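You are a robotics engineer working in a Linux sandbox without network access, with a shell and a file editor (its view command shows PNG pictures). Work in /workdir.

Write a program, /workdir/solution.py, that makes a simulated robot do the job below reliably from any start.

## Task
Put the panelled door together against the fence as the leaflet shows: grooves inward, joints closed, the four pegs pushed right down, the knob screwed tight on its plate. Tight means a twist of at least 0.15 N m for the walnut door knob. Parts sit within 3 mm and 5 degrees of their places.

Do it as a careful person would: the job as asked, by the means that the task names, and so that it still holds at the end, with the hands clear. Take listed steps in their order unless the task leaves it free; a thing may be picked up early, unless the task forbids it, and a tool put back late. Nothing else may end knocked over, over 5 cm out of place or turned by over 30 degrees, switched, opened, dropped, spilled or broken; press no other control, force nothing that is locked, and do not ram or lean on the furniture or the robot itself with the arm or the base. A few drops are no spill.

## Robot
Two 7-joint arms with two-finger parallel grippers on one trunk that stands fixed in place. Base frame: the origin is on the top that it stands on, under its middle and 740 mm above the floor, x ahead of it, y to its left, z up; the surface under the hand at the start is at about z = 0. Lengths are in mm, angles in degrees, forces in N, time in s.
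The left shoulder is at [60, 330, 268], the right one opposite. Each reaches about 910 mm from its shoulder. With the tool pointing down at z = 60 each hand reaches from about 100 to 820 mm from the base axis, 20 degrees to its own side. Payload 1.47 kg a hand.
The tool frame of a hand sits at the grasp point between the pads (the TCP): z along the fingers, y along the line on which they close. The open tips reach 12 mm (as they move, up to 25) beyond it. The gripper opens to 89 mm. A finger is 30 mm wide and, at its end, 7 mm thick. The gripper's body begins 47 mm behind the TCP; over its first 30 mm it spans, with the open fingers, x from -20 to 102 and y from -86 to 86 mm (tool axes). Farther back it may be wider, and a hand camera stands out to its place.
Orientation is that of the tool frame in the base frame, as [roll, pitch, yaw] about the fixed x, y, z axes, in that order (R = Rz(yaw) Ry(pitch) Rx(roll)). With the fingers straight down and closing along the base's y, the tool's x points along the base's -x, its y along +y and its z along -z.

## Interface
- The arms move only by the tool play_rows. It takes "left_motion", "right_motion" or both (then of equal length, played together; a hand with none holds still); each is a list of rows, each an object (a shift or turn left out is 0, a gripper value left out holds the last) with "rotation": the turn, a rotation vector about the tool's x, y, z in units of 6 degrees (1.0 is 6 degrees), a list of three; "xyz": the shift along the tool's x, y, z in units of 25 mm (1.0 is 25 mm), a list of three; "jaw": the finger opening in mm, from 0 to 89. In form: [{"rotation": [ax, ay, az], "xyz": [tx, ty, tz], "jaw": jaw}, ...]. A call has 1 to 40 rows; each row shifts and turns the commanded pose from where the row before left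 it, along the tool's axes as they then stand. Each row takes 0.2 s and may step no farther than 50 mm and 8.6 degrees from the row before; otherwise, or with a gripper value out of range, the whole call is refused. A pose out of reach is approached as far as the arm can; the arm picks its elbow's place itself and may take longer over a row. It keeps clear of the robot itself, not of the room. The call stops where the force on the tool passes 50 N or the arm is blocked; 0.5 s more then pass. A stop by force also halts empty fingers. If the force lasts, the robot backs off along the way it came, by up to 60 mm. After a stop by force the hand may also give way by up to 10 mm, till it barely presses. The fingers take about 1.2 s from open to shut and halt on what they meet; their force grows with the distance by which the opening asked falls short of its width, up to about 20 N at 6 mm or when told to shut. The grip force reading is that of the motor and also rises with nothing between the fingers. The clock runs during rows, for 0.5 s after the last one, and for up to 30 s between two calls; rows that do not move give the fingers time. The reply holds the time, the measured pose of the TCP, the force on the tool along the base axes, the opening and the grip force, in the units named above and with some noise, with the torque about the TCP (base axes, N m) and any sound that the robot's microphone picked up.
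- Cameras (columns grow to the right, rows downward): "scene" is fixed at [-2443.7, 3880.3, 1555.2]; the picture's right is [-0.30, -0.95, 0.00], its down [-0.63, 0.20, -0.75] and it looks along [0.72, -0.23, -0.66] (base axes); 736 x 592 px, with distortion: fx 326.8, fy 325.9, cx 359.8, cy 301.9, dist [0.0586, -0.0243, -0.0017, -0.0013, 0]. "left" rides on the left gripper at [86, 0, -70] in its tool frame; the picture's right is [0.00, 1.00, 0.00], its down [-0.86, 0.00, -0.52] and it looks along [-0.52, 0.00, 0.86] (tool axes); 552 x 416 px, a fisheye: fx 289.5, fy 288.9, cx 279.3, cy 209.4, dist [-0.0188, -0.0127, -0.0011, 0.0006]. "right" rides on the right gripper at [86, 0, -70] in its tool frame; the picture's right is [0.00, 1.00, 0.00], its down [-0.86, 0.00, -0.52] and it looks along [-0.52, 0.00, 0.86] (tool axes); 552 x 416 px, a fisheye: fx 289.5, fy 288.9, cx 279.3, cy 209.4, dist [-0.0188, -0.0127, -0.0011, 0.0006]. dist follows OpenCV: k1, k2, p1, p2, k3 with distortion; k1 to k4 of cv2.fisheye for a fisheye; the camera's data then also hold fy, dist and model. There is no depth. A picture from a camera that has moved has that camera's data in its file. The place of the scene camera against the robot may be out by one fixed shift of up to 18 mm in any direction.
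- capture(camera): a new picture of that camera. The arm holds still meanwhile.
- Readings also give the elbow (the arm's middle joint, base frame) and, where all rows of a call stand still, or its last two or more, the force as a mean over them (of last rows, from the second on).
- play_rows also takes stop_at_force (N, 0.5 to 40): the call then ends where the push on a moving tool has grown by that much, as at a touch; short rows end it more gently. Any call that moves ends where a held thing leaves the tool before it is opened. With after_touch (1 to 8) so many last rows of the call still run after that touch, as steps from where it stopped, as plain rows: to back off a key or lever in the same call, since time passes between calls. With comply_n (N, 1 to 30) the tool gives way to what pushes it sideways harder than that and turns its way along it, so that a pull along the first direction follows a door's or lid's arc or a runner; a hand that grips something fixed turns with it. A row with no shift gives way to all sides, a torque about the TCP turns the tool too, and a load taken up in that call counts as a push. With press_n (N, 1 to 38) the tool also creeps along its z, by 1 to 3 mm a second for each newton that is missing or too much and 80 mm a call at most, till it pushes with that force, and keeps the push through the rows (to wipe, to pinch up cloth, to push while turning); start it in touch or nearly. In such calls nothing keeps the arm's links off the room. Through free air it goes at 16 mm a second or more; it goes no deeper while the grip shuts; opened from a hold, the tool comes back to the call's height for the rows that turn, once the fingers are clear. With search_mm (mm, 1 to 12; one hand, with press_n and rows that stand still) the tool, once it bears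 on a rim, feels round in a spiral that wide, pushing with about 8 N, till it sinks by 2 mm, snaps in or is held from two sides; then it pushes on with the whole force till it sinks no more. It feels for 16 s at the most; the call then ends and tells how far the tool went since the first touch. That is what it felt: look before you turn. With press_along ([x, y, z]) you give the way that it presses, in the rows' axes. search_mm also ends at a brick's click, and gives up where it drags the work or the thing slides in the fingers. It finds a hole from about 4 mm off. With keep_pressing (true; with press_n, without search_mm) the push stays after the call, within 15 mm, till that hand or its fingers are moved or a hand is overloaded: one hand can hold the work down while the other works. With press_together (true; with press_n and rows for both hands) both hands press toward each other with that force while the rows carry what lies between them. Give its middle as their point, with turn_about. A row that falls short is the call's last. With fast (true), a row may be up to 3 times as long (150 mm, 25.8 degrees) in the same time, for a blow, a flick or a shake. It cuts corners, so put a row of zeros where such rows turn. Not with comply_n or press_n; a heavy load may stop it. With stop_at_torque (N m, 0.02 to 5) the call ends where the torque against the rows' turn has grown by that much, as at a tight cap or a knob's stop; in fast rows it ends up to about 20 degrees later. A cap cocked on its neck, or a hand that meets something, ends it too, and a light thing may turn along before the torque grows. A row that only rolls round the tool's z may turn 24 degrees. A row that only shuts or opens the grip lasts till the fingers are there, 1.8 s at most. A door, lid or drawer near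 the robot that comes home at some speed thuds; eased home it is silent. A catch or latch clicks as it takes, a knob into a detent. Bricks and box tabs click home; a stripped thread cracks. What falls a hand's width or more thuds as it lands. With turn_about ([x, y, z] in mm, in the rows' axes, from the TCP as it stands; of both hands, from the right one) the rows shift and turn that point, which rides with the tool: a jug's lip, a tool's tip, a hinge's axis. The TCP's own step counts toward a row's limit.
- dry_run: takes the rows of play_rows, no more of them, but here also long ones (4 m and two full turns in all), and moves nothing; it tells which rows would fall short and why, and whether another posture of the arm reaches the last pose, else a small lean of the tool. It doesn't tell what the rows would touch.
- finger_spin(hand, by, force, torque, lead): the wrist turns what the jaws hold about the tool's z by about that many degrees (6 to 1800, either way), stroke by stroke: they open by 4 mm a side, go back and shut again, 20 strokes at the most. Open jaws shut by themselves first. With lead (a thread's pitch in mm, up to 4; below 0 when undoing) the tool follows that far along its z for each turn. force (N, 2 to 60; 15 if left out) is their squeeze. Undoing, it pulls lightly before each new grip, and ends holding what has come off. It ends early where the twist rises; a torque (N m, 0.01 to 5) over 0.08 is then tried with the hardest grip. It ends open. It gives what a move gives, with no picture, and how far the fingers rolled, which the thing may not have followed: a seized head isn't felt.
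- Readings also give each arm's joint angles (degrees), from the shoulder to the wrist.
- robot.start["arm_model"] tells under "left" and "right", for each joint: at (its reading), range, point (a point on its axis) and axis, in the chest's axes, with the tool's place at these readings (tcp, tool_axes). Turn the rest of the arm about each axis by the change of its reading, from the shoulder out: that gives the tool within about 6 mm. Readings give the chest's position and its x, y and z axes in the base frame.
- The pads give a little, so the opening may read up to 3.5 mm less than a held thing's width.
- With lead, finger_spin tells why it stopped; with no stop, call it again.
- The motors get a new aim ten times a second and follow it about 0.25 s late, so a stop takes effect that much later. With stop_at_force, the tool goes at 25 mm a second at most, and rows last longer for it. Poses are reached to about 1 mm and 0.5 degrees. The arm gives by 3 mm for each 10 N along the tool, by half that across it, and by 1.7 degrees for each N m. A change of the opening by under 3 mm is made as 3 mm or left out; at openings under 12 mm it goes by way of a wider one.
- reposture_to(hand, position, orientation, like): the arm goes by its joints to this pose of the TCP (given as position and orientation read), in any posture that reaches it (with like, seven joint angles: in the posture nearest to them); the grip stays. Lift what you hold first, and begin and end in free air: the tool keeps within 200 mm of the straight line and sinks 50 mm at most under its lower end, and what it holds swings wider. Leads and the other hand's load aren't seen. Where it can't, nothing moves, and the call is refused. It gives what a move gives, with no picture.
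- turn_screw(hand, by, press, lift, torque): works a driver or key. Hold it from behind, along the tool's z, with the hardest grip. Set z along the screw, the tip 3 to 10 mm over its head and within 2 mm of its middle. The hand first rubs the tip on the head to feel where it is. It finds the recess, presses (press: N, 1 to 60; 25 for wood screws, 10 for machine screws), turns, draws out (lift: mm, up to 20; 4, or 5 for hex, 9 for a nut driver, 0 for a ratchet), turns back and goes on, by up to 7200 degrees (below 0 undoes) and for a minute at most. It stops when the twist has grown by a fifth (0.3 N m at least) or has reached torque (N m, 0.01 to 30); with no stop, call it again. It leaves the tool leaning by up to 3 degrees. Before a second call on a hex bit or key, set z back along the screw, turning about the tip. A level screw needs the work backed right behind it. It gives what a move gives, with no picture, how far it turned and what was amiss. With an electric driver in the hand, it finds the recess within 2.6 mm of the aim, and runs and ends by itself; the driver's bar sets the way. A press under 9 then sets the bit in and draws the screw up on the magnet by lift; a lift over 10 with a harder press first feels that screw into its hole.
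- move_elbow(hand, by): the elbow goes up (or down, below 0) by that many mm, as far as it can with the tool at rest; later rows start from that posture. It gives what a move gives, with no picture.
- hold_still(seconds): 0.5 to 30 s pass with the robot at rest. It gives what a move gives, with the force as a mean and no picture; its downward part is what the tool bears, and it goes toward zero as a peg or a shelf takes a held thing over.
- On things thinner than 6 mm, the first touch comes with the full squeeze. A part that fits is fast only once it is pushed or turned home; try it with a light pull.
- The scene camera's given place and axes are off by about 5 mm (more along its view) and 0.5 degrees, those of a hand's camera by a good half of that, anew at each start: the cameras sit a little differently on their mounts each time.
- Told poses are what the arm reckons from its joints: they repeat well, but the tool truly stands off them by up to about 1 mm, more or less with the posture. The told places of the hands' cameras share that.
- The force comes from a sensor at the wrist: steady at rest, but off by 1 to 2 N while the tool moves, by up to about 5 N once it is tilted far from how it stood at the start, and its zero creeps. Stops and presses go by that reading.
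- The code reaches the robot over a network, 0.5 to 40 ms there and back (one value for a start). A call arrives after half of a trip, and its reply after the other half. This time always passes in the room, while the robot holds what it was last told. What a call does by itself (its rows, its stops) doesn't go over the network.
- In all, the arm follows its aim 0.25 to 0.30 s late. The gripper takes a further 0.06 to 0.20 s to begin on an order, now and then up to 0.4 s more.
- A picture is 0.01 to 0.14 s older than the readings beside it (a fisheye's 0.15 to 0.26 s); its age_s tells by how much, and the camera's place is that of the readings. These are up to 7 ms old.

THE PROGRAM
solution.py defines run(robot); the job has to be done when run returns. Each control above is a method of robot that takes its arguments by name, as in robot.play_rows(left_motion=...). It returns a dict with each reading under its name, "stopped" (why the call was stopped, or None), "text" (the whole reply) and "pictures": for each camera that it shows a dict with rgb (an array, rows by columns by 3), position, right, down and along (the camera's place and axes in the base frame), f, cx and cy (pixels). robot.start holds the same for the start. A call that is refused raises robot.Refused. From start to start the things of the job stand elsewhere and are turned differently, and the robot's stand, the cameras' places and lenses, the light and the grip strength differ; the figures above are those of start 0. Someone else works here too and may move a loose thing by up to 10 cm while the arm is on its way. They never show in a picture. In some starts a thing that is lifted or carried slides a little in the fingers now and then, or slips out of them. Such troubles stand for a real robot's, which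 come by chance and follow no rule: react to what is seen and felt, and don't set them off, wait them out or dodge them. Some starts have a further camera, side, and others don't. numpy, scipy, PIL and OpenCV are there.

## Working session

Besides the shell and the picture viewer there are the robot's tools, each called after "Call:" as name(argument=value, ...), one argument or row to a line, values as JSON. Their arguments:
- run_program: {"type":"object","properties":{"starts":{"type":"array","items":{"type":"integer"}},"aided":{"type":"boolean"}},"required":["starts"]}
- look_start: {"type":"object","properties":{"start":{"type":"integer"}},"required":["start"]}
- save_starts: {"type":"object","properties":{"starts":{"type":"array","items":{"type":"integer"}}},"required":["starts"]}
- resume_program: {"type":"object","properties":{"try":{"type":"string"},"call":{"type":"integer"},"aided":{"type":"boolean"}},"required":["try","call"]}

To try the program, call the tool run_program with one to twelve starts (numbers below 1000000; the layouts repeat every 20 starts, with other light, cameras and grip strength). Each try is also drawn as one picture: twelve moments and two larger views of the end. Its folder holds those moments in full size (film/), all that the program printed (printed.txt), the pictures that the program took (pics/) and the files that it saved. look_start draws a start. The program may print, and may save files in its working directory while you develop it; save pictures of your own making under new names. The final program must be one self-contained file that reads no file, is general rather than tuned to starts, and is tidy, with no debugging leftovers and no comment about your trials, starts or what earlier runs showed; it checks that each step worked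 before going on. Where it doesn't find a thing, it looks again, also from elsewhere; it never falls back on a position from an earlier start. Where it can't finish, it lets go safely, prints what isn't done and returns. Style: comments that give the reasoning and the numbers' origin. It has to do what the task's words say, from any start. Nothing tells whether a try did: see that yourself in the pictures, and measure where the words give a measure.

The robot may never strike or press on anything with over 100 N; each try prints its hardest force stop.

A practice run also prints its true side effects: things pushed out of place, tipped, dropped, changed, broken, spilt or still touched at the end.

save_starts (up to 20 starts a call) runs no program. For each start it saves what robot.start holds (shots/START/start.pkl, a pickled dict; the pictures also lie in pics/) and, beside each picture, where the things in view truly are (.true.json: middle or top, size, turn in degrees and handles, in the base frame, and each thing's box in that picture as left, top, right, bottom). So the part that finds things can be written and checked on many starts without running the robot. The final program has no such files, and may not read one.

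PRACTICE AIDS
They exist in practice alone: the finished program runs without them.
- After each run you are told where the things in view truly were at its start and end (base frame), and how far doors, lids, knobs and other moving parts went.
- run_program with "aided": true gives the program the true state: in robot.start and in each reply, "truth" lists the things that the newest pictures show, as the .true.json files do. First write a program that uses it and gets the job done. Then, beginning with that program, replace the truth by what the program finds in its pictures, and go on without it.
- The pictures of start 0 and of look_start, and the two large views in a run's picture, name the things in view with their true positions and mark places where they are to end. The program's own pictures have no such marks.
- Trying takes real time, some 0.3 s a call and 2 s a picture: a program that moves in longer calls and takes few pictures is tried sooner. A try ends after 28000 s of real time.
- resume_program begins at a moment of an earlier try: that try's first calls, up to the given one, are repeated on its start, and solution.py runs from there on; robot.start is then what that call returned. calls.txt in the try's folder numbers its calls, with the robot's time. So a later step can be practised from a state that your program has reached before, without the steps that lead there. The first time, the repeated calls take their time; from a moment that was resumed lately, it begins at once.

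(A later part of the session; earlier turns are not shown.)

View /workdir/v/layouts.png

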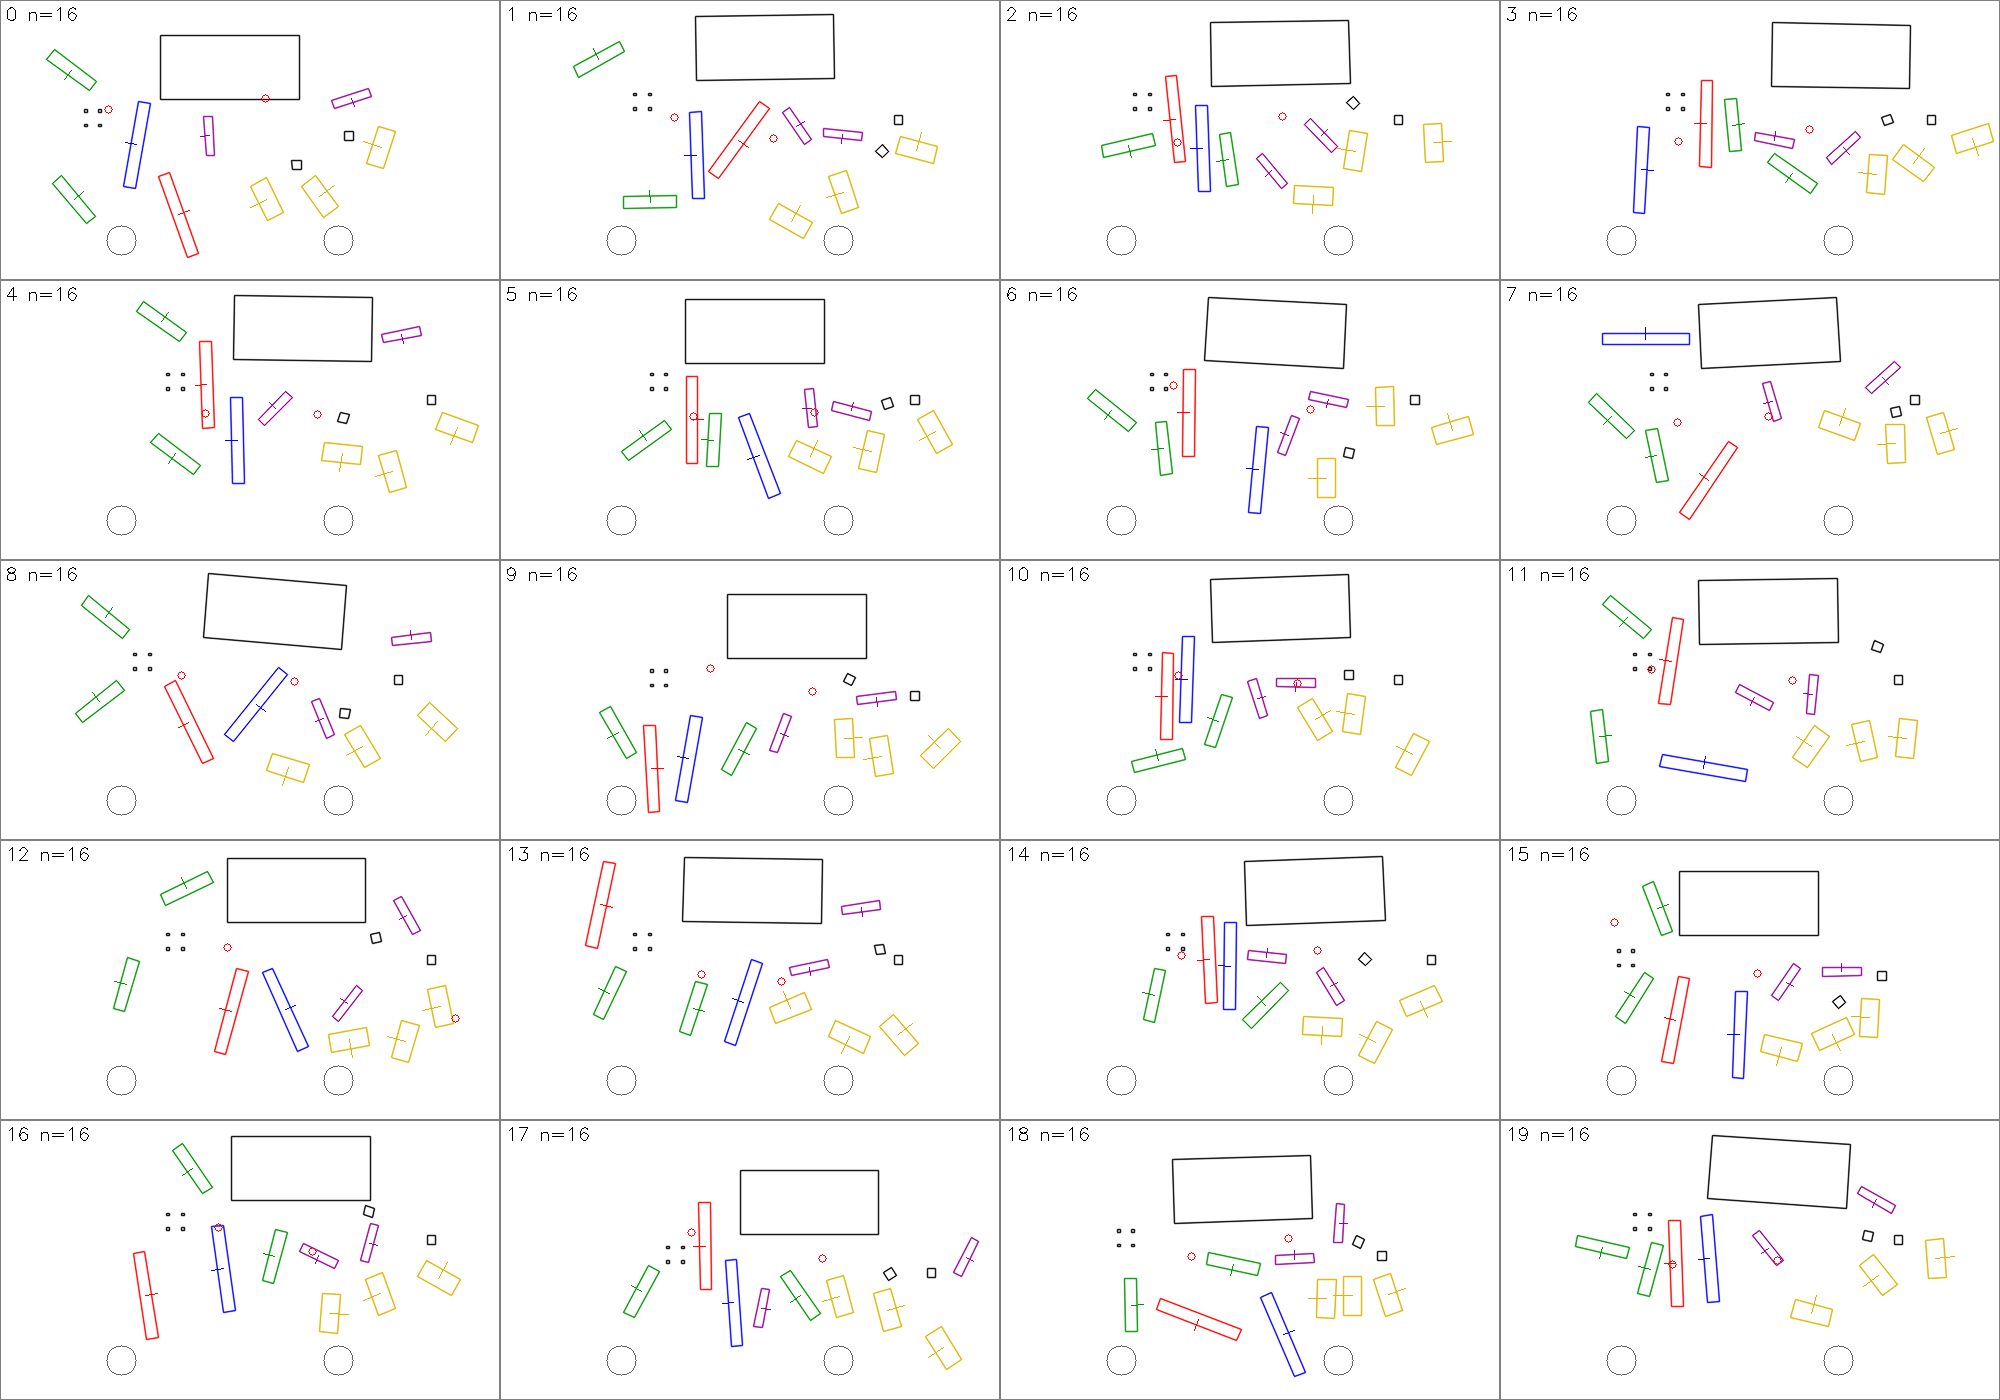

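```bash
cd /workdir; mkdir -p dev; cat > dev/base.py <<'E'
import numpy as np, cv2, pickle, math
from scipy.spatial.transform import Rotation as Rot

def rot_of(rpy): return Rot.from_euler('xyz', rpy, degrees=True).as_matrix()
def down(yaw=0.0, pitch=0.0):
    """fingers down; yaw 0: camera on the robot's side; pitch>0 tips fingers away from camera"""
    return Rot.from_euler('z', yaw, degrees=True).as_matrix() @ Rot.from_euler('y', -pitch, degrees=True).as_matrix() @ np.diag([-1.,1.,-1.])
CAM=np.array([86.,0,-70.])
class Bot:
    def __init__(s, robot):
        s.r=robot; s.last=robot.start; s.n=0; s.pics=[]
    def pose(s,h): return np.array(s.last[h+'_position'],float), rot_of(s.last[h+'_orientation'])
    def rows(s,p0,R0,p1,R1,step=40.,turn=8.,jaw=None):
        rv=Rot.from_matrix(R0.T@R1).as_rotvec()
        n=max(1,int(np.ceil(max(np.linalg.norm(p1-p0)/step,np.degrees(np.linalg.norm(rv))/turn))))
        out=[];R=R0
        for i in range(n):
            d=R.T@(p1-p0)/n
            row={'xyz':(d/25).tolist(),'rotation':(np.degrees(rv)/n/6).tolist()}
            if jaw is not None: row['jaw']=float(jaw)
            out.append(row); R=R@Rot.from_rotvec(rv/n).as_matrix()
        return out
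    def play(s,h,rows,**k):
        for i in range(0,len(rows),40):
            s.last=s.r.play_rows(**{h+'_motion':rows[i:i+40]},**k)
            if s.last['stopped']: break
        return s.last
    def go(s,h,p=None,R=None,step=40.,jaw=None,turn=8.,**k):
        p0,R0=s.pose(h)
        p=p0 if p is None else np.array(p,float); R=R0 if R is None else R
        r=s.play(h,s.rows(p0,R0,p,R,step,turn,jaw),**k)
        q,Q=s.pose(h)
        print(f"go {h} {np.round(p,1)} err {np.round(q-p,1)} rot {np.round(np.degrees(Rot.from_matrix(Q@R.T).as_rotvec()),1)} F {r[h+'_force']} T {r[h+'_torque']} open {r[h+'_opening']} grip {r[h+'_finger_force']} J {r[h+'_joint angles']} t {r['clock']} stop {r['stopped']}")
        return r
    def jaw(s,h,w):
        r=s.play(h,[{'jaw':float(w)}])
        print(f"jaw {h} {w} open {r[h+'_opening']} grip {r[h+'_finger_force']} F {r[h+'_force']} p {r[h+'_position']}")
        return r
    def snap(s,h,tag=''):
        r=s.r.capture(camera=h)
        pic=dict(r['pictures'][h]); pic['tag']=tag; pic['hand']=h; pic['tcp']=s.pose(h); pic['truth']=r.get('truth'); pic['opening']=s.last[h+'_opening']
        s.pics.append(pic)
        return pic
    def camgo(s,h,c,R,**k):
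        return s.go(h,np.array(c,float)-R@CAM,R,**k)
    def save(s,name='pics.pkl'):
        pickle.dump(s.pics,open(name,'wb'))
E
cat > dev/e1.py <<'E'
def run(robot):
    b=Bot(robot)
    print(robot.start.get('truth'))
    b.go('left',[400,450,300])
    b.go('right',[330,-110,300])
    R=down(0,32)
    n=np.array([-np.cos(np.radians(20)),0,np.sin(np.radians(20))]); up=np.array([n[2],0,-n[0]])
    foot=np.array([487.,0,0])
    for (y,s) in [(-130,240),(0,240),(130,240),(130,150),(40,150),(-50,150),(-140,150),(-140,80),(0,80),(130,80)]:
        c=foot+up*s+n*185+np.array([0,y,0])
        Rr=R
        if s<100: c=c+np.array([0,0,25]); Rr=down(0,15)
        r=b.camgo('right',c,Rr)
        b.snap('right')
    print(r['text']); print(r.keys())
    r=robot.capture(camera='right'); print(r.keys(), r['text'])
    b.save()
E
cat dev/base.py dev/e1.py > solution.py
```

```text
(no output)
```

Call:
run_program(
  starts=[0],
  aided=true,
)

```text
start 0: the program ran to its end; ended at 16 s after 23 calls; force stops 0; side effects: none; picture: runs/003_start0/film.png
truly, at the start (base frame, mm): hinge stile middle [349.0, 282.0, 9.0], turned -10.0 degrees; knob stile middle [137.0, 156.0, 14.0], turned -160.0 degrees; end rail middle [183.0, 472.0, 9.0], turned -140.0 degrees; narrow rail middle [490.0, -368.0, 9.0], turned 108.0 degrees; end rail middle [575.0, 480.0, 9.0], turned 53.0 degrees; narrow rail middle [376.0, 63.0, 9.0], turned 4.0 degrees; maple panel middle [184.0, -112.0, 9.0], turned 27.0 degrees; maple panel middle [192.0, -272.0, 9.0], turned -144.0 degrees; maple panel middle [341.0, -458.0, 9.0], turned -18.0 degrees; walnut peg middle [408.0, 437.0, 23.0], turned -90.0 degrees; walnut peg middle [452.0, 437.0, 23.0], turned -90.0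 degrees; walnut peg middle [408.0, 393.0, 23.0], turned -90.0 degrees; walnut peg middle [452.0, 393.0, 23.0], turned -90.0 degrees; brass knob plate middle [375.0, -360.0, 12.0], turned -90.0 degrees; walnut door knob middle [288.0, -202.0, 14.0], turned -89.0 degrees; door leaflet middle [583.0, 0.0, 133.0], turned -90.0 degrees
truly, at the end (base frame, mm): hinge stile middle [349.0, 282.0, 9.0], turned -10.0 degrees; knob stile middle [137.0, 156.0, 14.0], turned -160.0 degrees; end rail middle [183.0, 472.0, 9.0], turned -140.0 degrees; narrow rail middle [490.0, -368.0, 9.0], turned 108.0 degrees; end rail middle [575.0, 480.0, 9.0], turned 53.0 degrees; narrow rail middle [376.0, 63.0, 9.0], turned 4.0 degrees; maple panel middle [184.0, -112.0, 9.0], turned 27.0 degrees; maple panel middle [341.0, -458.0, 9.0], turned -18.0 degrees; walnut peg middle [408.0, 437.0, 23.0], turned -90.0 degrees; walnut peg middle [452.0, 437.0, 23.0], turned -90.0 degrees; walnut peg middle [408.0, 393.0, 23.0], turned -90.0 degrees; walnut peg middle [452.0, 393.0, 23.0], turned -90.0 degrees; door leaflet middle [583.0, 0.0, 133.0], turned -90.0 degrees
 open 88.8 grip 0.0 J [25.1, 23.3, 34.5, 103.8, -54.2, 50.4, -90.7] t 8.3 stop None
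go right [474.5  40.  190.4] err [ 0.3 -0.2  0.4] rot [ 0.2 -0.   0. ] F [0.4, 0.0, 0.0] T [0.0, 0.04, 0.0] open 88.8 grip 0.0 J [14.4, 8.7, 34.2, 122.0, -48.9, 38.0, -96.5] t 9.5 stop None
go right [474.5 -50.  190.4] err [ 0.5 -0.2 -0.2] rot [ 0.2 -0.   0. ] F [0.0, 0.2, -0.1] T [-0.04, 0.01, -0.02] open 88.8 grip 0.0 J [8.0, -4.6, 29.5, 137.0, -40.1, 26.4, -108.9] t 10.6 stop None
go right [ 474.5 -140.   190.4] err [-0.1  0.6 -0.2] rot [-0.   0.1  0.1] F [0.7, -0.2, 0.0] T [0.03, 0.1, 0.02] open 88.8 grip 0.0 J [7.9, -14.5, 18.5, 149.0, -30.8, 18.3, -126.0] t 11.8 stop None
go right [ 441.7 -140.   118.1] err [ 0.2 -0.4  0.1] rot [-0.4 -0.1  0.2] F [0.3, -0.2, -0.1] T [0.03, 0.04, 0.02] open 88.8 grip 0.2 J [14.7, -5.3, 13.4, 147.3, -14.4, 25.4, -139.7] t 13.0 stop None
go right [441.7   0.  118.1] err [-0.1  0.7  0.9] rot [0.1 0.  0. ] F [0.0, -0.3, -0.4] T [0.05, 0.01, 0.02] open 88.8 grip 0.1 J [22.7, 9.8, 21.0, 128.4, -25.0, 33.8, -117.1] t 14.4 stop None
go right [441.7 130.  118.1] err [ 1.  -1.  -0.3] rot [ 0.1  0.2 -0.1] F [0.5, 0.1, -0.2] T [-0.02, 0.07, 0.0] open 88.8 grip 0.1 J [34.1, 27.4, 22.1, 103.7, -31.0, 45.7, -105.8] t 15.9 stop None
clock: 15.9
left_position: [399.6, 450.1, 300.4]
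left_orientation: [-180.0, 0.0, -180.0]
left_force: [0.1, -0.1, -0.1]
left_torque: [0.02, 0.0, 0.0]
left_opening: 88.8
left_finger_force: 0.1
left_joint angles: [-61.7, -28.9, 33.9, 127.1, 16.0, 78.0, 145.4]
left_elbow: [37.0, 225.2, 546.0]
right_position: [442.7, 129.0, 117.8]
right_orientation: [179.9, 14.8, 179.9]
right_force: [0.5, 0.1, -0.2]
right_torque: [-0.02, 0.07, 0.0]
right_opening: 88.8
right_finger_force: 0.1
right_joint angles: [34.1, 27.4, 22.1, 103.7, -31.0, 45.7, -105.8]
right_elbow: [196.0, -213.9, 505.9]
right joints allow a turn about the tool's z of: [330.0, -80.0]
chest position: [0.1, 0.0, 268.0]
chest axes: [[1.0, 0.0001, 0.0], [-0.0001, 1.0, 0.0], [0.0, 0.0, 1.0]]
dict_keys(['stopped', 'text', 'clock', 'left_position', 'left_orientation', 'left_force', 'left_torque', 'left_opening', 'left_finger_force', 'left_joint angles', 'left_elbow', 'right_position', 'right_orientation', 'right_force', 'right_torque', 'right_opening', 'right_finger_force', 'right_joint angles', 'right_elbow', "right joints allow a turn about the tool's z of", 'chest position', 'chest axes', 'truth', 'pictures'])
dict_keys(['stopped', 'text', 'taken', 'truth', 'pictures']) taken
```

```bash
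cd /workdir; ls runs/003_start0 runs/003_start0/pics runs/003_start0/film; cat runs/003_start0/calls.txt | head; cat > dev/cam.py <<'E'
import numpy as np, cv2
def project(pic,P):
    P=np.asarray(P,float); d=P-np.asarray(pic['position'])
    x=d@np.asarray(pic['right']); y=d@np.asarray(pic['down']); z=d@np.asarray(pic['along'])
    r=np.hypot(x,y); th=np.arctan2(r,z); k=pic['dist']; t2=th*th
    td=th*(1+t2*(k[0]+t2*(k[1]+t2*(k[2]+t2*k[3]))))
    s=td/np.maximum(r,1e-9)
    u=pic['cx']+pic['f']*x*s; v=pic['cy']+pic['fy']*y*s
    bad=th>1.3
    return np.stack([np.where(bad,-1e4,u),np.where(bad,-1e4,v)],-1)
def ortho(pic,o,ex,ey,w,h,sc):
    X,Y=np.meshgrid(np.arange(w)/sc,np.arange(h)/sc)
    P=np.asarray(o,float)+X[...,None]*np.asarray(ex,float)+Y[...,None]*np.asarray(ey,float)
    uv=project(pic,P).astype(np.float32)
    return cv2.remap(pic['rgb'],uv[...,0],uv[...,1],cv2.INTER_CUBIC)
E
python3 - <<'E'
import pickle,sys,numpy as np,cv2
sys.path.insert(0,'/workdir/dev')
from cam import *
P=pickle.load(open('/workdir/runs/003_start0/pics.pkl','rb'))
ims=[cv2.resize(p['rgb'][::-1,::-1],None,fx=1.2,fy=1.2,interpolation=cv2.INTER_CUBIC) for p in P[:9]]
cv2.imwrite('/workdir/v/a.png',np.vstack([np.hstack(ims[i*3:i*3+3]) for i in range(3)])[...,::-1])
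E
```

```text
runs/003_start0:
calls.txt
film
film.png
pics
pics.pkl
printed.txt
solution.py

runs/003_start0/film:
00_0s.png
01_0s.png
02_6s.png
03_6s.png
04_6s.png
05_6s.png
06_12s.png
07_12s.png
08_12s.png
09_12s.png
10_16s.png
11_16s.png

runs/003_start0/pics:
000_left.json
000_left.png
000_right.json
000_right.png
000_scene.json
000_scene.png
004_right.json
004_right.png
007_right.json
007_right.png
009_right.json
009_right.png
011_right.json
011_right.png
013_right.json
013_right.png
015_right.json
015_right.png
018_right.json
018_right.png
020_right.json
020_right.png
022_right.json
022_right.png
024_right.json
024_right.png
025_right.json
025_right.png
1 1.2 s play_rows
2 2.7 s play_rows
3 4.3 s play_rows
4 4.3 s capture
5 5.7 s play_rows
6 5.7 s capture
7 7.0 s play_rows
8 7.0 s capture
9 8.3 s play_rows
10 8.3 s capture
```

View /workdir/v/a.png

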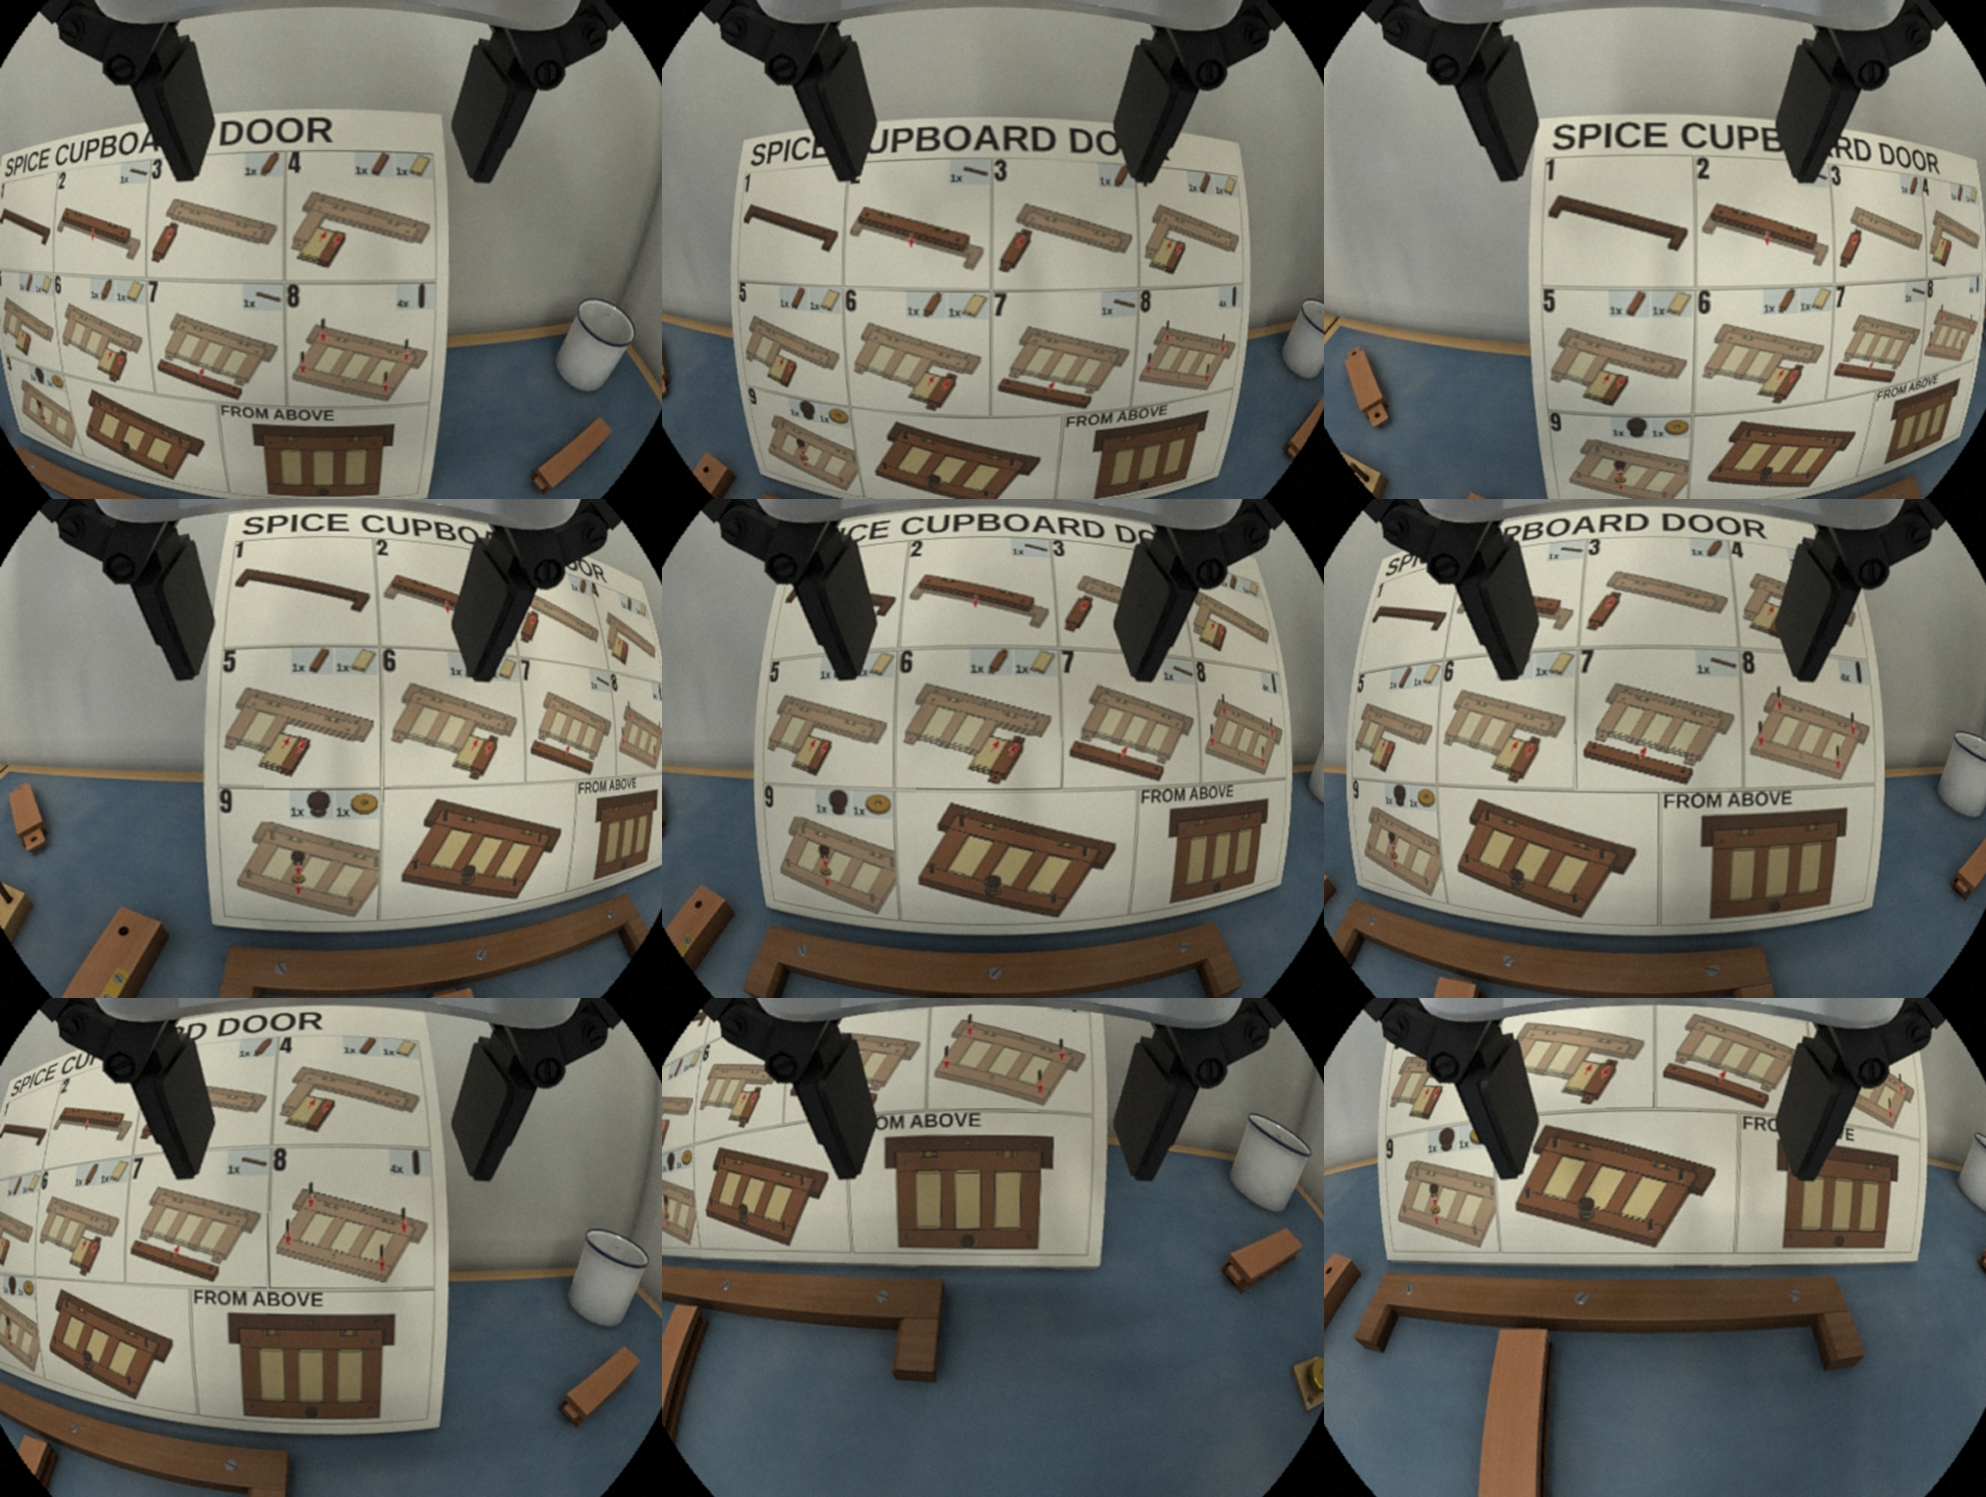

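View /workdir/runs/003_start0/film.png

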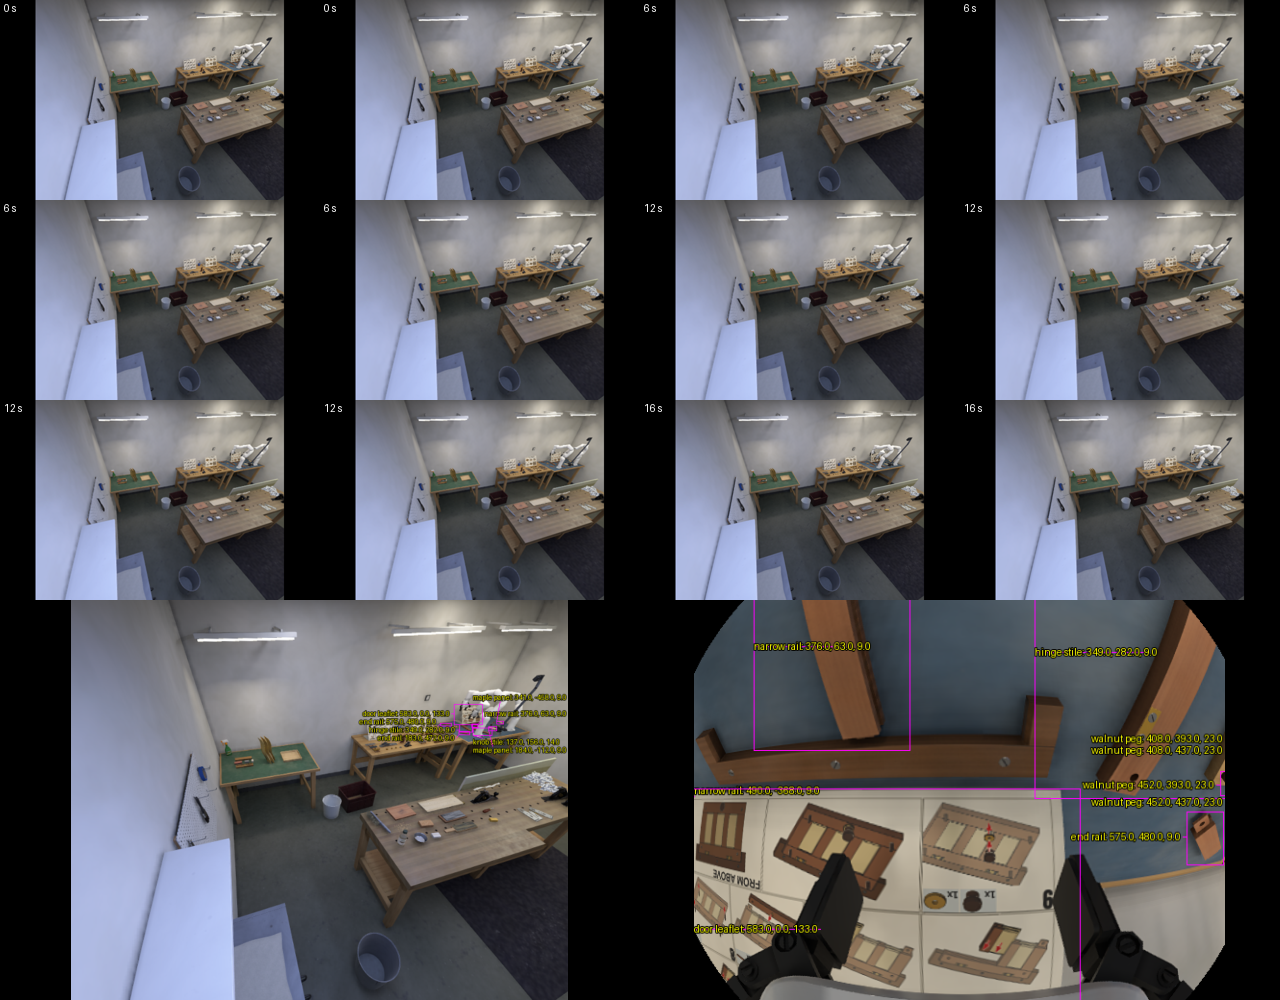

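```bash
cd /workdir; python3 - <<'E'
import pickle,sys,numpy as np,cv2
sys.path.insert(0,'/workdir/dev')
from cam import *
P=pickle.load(open('/workdir/runs/003_start0/pics.pkl','rb'))
n=np.array([-np.cos(np.radians(20)),0,np.sin(np.radians(20))]); up=np.array([n[2],0,-n[0]])
foot=np.array([487.,0,0])
def o(i,y0,s0,w,h,sc=4.5): return ortho(P[i],foot+up*s0+np.array([0,y0,0]),[0,-1,0],-up,int(w*sc),int(h*sc),sc)
r1=np.hstack([o(2,210,262,105,95),o(4,105,262,105,95),o(1,0,262,105,95),o(0,-105,262,105,95)])
r2=np.hstack([o(3,210,175,105,95),o(4,105,175,105,95),o(5,0,175,105,95),o(6,-105,175,105,95)])
r3=np.hstack([o(9,210,90,105,95),o(8,105,90,105,95),o(8,0,90,105,95),o(7,-105,90,105,95)])
im=np.vstack([r1,r2,r3]).astype(float); im=np.clip(255*(im/200)**0.8,0,255).astype(np.uint8)
cv2.imwrite('/workdir/v/a.png',im[...,::-1])
E
cat > dev/e2.py <<'E'
def run(robot):
    b=Bot(robot)
    def view(h,target,yaw,pitch,dist,tag):
        # camera aims at target
        R=down(yaw,pitch); a=R@np.array([-0.52,0,0.86]); d=R@np.array([-0.86,0,-0.52])
        aim=a*np.cos(0.15)-d*np.sin(0.15)
        c=np.array(target,float)-aim*dist
        p=c-R@CAM
        q,Q=b.pose(h)
        b.go(h,[q[0],q[1],max(q[2],110)])
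        b.go(h,[p[0],p[1],max(p[2],110)],R)
        b.go(h,p,R)
        b.snap(h,tag)
    b.go('right',[330,-110,260])
    # panel, narrow rail, knob, plate
    for yaw in (-18,-108): view('right',[341,-458,9],yaw,10,150,'panel')
    view('right',[341,-458,9],-18,-25,150,'panel')
    for yaw in (108-180,108-90): view('right',[490,-368,9],yaw,10,150,'narrow')
    view('right',[490,-368,9],108,15,170,'narrow')
    view('right',[490,-368,9],0,-25,150,'narrow')
    view('right',[375,-360,12],0,10,140,'plate')
    view('right',[375,-360,12],0,-20,130,'plate')
    view('right',[288,-202,12],0,10,140,'knob')
    view('right',[288,-202,12],0,-20,130,'knob')
    b.go('right',[330,-300,260],down())
    view('left',[575,480,9],53,15,170,'end')
    view('left',[575,480,9],-37,15,150,'end')
    view('left',[575,480,9],143,15,150,'end')
    view('left',[575,480,9],0,-25,150,'end')
    view('left',[430,415,20],0,10,150,'pegs')
    view('left',[430,415,20],0,-25,150,'pegs')
    view('left',[349,282,9],80,15,170,'hinge')
    view('left',[349,282,9],-100,15,170,'hinge')
    view('left',[349,282,9],80,-25,170,'hinge')
    view('left',[250,300,9],-10,15,150,'hinge')
    b.save()
E
cat dev/base.py dev/e2.py > solution.py
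```

```text
(no output)
```

View /workdir/v/a.png

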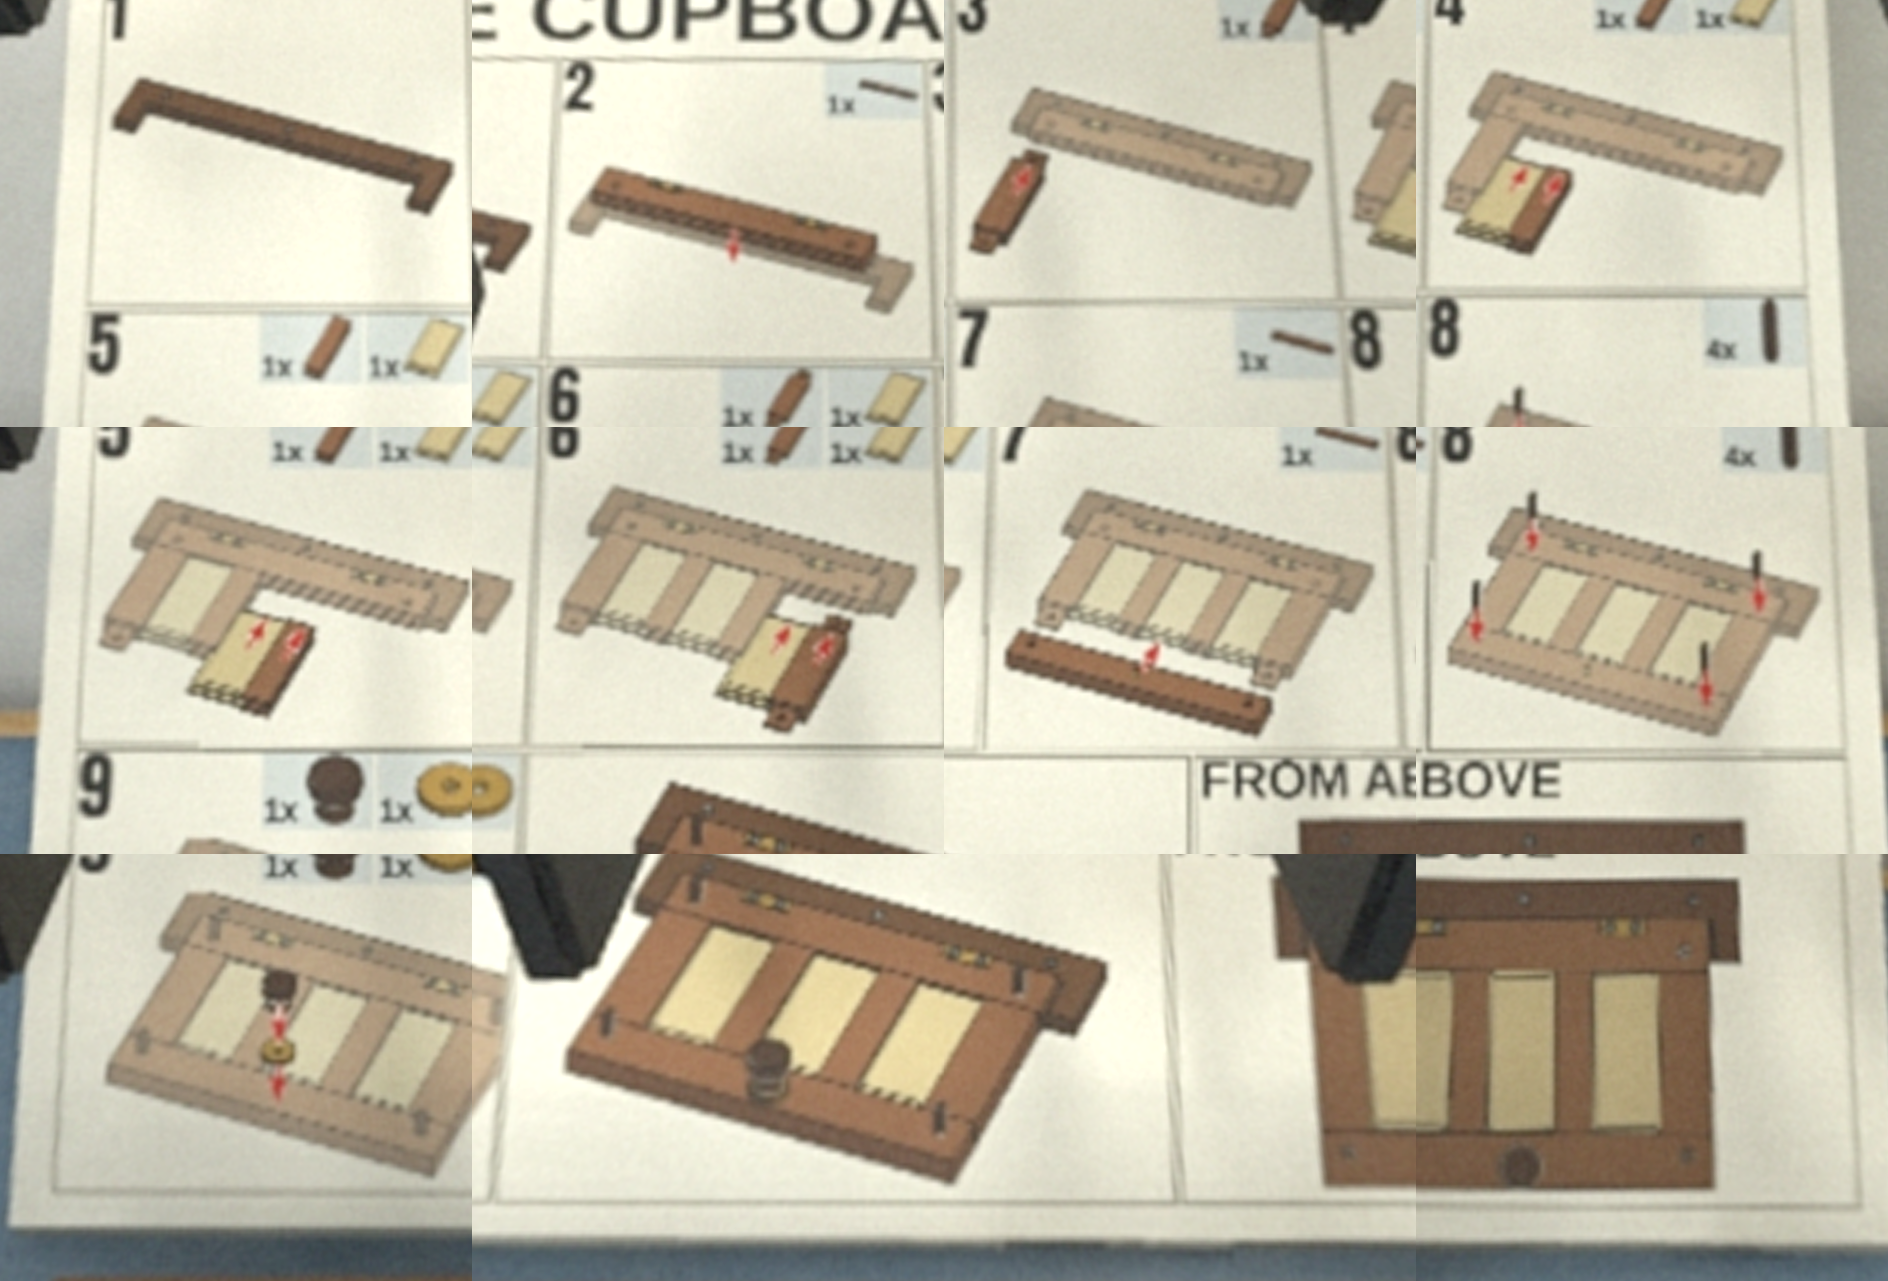

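Call:
run_program(
  starts=[0],
  aided=true,
)

```text
start 0: the program ran to its end; ended at 94 s after 86 calls; force stops 0; side effects: pressed on wally- with the arm or base; picture: runs/004_start0/film.png
truly, at the start (base frame, mm): hinge stile middle [349.0, 282.0, 9.0], turned -10.0 degrees; knob stile middle [137.0, 156.0, 14.0], turned -160.0 degrees; end rail middle [183.0, 472.0, 9.0], turned -140.0 degrees; narrow rail middle [490.0, -368.0, 9.0], turned 108.0 degrees; end rail middle [575.0, 480.0, 9.0], turned 53.0 degrees; narrow rail middle [376.0, 63.0, 9.0], turned 4.0 degrees; maple panel middle [184.0, -112.0, 9.0], turned 27.0 degrees; maple panel middle [192.0, -272.0, 9.0], turned -144.0 degrees; maple panel middle [341.0, -458.0, 9.0], turned -18.0 degrees; walnut peg middle [408.0, 437.0, 23.0], turned -90.0 degrees; walnut peg middle [452.0, 437.0, 23.0], turned -90.0 degrees; walnut peg middle [408.0, 393.0, 23.0], turned -90.0 degrees; walnut peg middle [452.0, 393.0, 23.0], turned -90.0 degrees; brass knob plate middle [375.0, -360.0, 12.0], turned -90.0 degrees; walnut door knob middle [288.0, -202.0, 14.0], turned -89.0 degrees; door leaflet middle [583.0, 0.0, 133.0], turned -90.0 degrees
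truly, at the end (base frame, mm): hinge stile middle [349.0, 282.0, 9.0], turned -10.0 degrees; knob stile middle [137.0, 156.0, 14.0], turned -160.0 degrees; end rail middle [183.0, 472.0, 9.0], turned -140.0 degrees; narrow rail middle [490.0, -368.0, 9.0], turned 108.0 degrees; end rail middle [575.0, 480.0, 9.0], turned 53.0 degrees; narrow rail middle [376.0, 63.0, 9.0], turned 4.0 degrees; maple panel middle [184.0, -112.0, 9.0], turned 27.0 degrees; maple panel middle [192.0, -272.0, 9.0], turned -144.0 degrees; maple panel middle [336.0, -407.0, 9.0], turned -12.0 degrees; walnut peg middle [408.0, 437.0, 23.0], turned -90.0 degrees; walnut peg middle [452.0, 437.0, 23.0], turned -90.0 degrees; walnut peg middle [408.0, 393.0, 23.0], turned -90.0 degrees; walnut peg middle [452.0, 393.0, 23.0], turned -90.0 degrees; brass knob plate middle [375.0, -360.0, 12.0], turned -90.0 degrees; walnut door knob middle [288.0, -202.0, 14.0], turned -89.0 degrees; enamel mug middle [615.0, -460.0, 40.0], turned -50.0 degrees
0, 0.5, -0.1] T [-0.03, -0.14, 0.02] open 88.8 grip 0.0 J [-127.3, -81.9, 89.3, 104.8, 62.0, 103.9, 125.7] t 73.9 stop None
go left [484.6 415.4 110. ] err [-0.2 -0.2  0.4] rot [ 0.2 -0.3 -0.2] F [-0.5, -0.4, 0.1] T [0.04, -0.09, -0.03] open 88.8 grip 0.0 J [-127.2, -79.9, 85.0, 103.6, 58.9, 107.2, 124.8] t 74.7 stop None
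go left [348.5 279.1 110. ] err [48.1 47.9  0.5] rot [ -9.6  11.6 -27. ] F [-0.5, 0.0, 0.2] T [-0.01, -0.09, -0.01] open 88.8 grip 0.0 J [-96.5, -115.8, 66.5, 141.0, 81.7, 122.4, 175.4] t 76.8 stop None
go left [348.5 279.1  99.1] err [47.3 48.2 11.5] rot [ -9.9  11.8 -27. ] F [-0.5, -0.1, 0.0] T [0.02, -0.08, -0.01] open 88.8 grip 0.1 J [-96.6, -115.6, 66.6, 141.1, 81.5, 122.5, 175.1] t 77.6 stop None
go left [395.8 327.3 110.6] err [0.1 0.  0. ] rot [0. 0. 0.] F [-0.5, 0.0, 0.1] T [0.0, -0.09, -0.01] open 88.8 grip 0.1 J [-96.6, -115.6, 66.6, 141.1, 81.5, 122.5, 175.1] t 78.3 stop None
go left [349.5 284.9 110. ] err [ 0.2 -0.  -0.3] rot [ 0.1 -0.1  0.2] F [0.6, -0.1, -0.1] T [0.02, 0.08, -0.03] open 88.8 grip 0.0 J [-80.7, -76.9, 69.9, 153.0, 72.7, 100.6, 25.2] t 82.9 stop None
go left [349.5 284.9  99.1] err [-0.8 -0.1  0.5] rot [ 0.1 -0.   0.3] F [0.6, -0.2, 0.0] T [0.03, 0.08, -0.03] open 88.8 grip 0.1 J [-80.6, -76.8, 71.8, 153.7, 74.3, 99.5, 25.0] t 83.6 stop None
go left [348.7 284.8 110. ] err [0.5 0.  0.2] rot [ 0.1 -0.1  0.1] F [0.7, -0.2, -0.2] T [0.03, 0.09, -0.03] open 88.8 grip 0.1 J [-80.4, -76.5, 69.8, 153.1, 72.4, 100.1, 25.5] t 84.4 stop None
go left [358.7 336.8 110. ] err [-0.8 -0.1 -0.6] rot [-0.3 -1.3 -5. ] F [1.4, -0.4, -0.6] T [0.02, 0.18, -0.1] open 88.8 grip 0.1 J [-119.9, -115.7, 64.2, 143.5, 85.2, 150.6, 175.4] t 89.6 stop None
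go left [358.7 336.8  79.9] err [-0.7 -0.4 29.4] rot [-0.6 -1.3 -5.1] F [1.2, -0.4, -0.2] T [0.03, 0.16, -0.09] open 88.8 grip 0.0 J [-120.0, -115.5, 64.3, 143.4, 85.2, 150.7, 175.2] t 90.3 stop None
go left [358.  336.4 110. ] err [ 0.   0.  -0.6] rot [0. 0. 0.] F [1.3, -0.5, -0.3] T [0.05, 0.17, -0.1] open 88.8 grip 0.0 J [-120.0, -115.5, 64.3, 143.4, 85.2, 150.7, 175.2] t 91.1 stop None
go left [259.1 298.4 110. ] err [44.8 18.  -0.2] rot [-11.2  16.6  37. ] F [0.5, -0.1, -0.3] T [0.01, 0.06, -0.02] open 88.8 grip 0.1 J [-81.8, -104.9, 65.2, 162.8, 76.2, 118.6, 145.8] t 93.0 stop None
go left [259.1 298.4  83.1] err [45.  17.9 26.7] rot [-11.2  16.6  37. ] F [0.7, 0.0, -0.2] T [0.01, 0.08, -0.02] open 88.8 grip 0.1 J [-81.8, -105.0, 65.2, 162.7, 76.2, 118.7, 145.9] t 93.8 stop None
```

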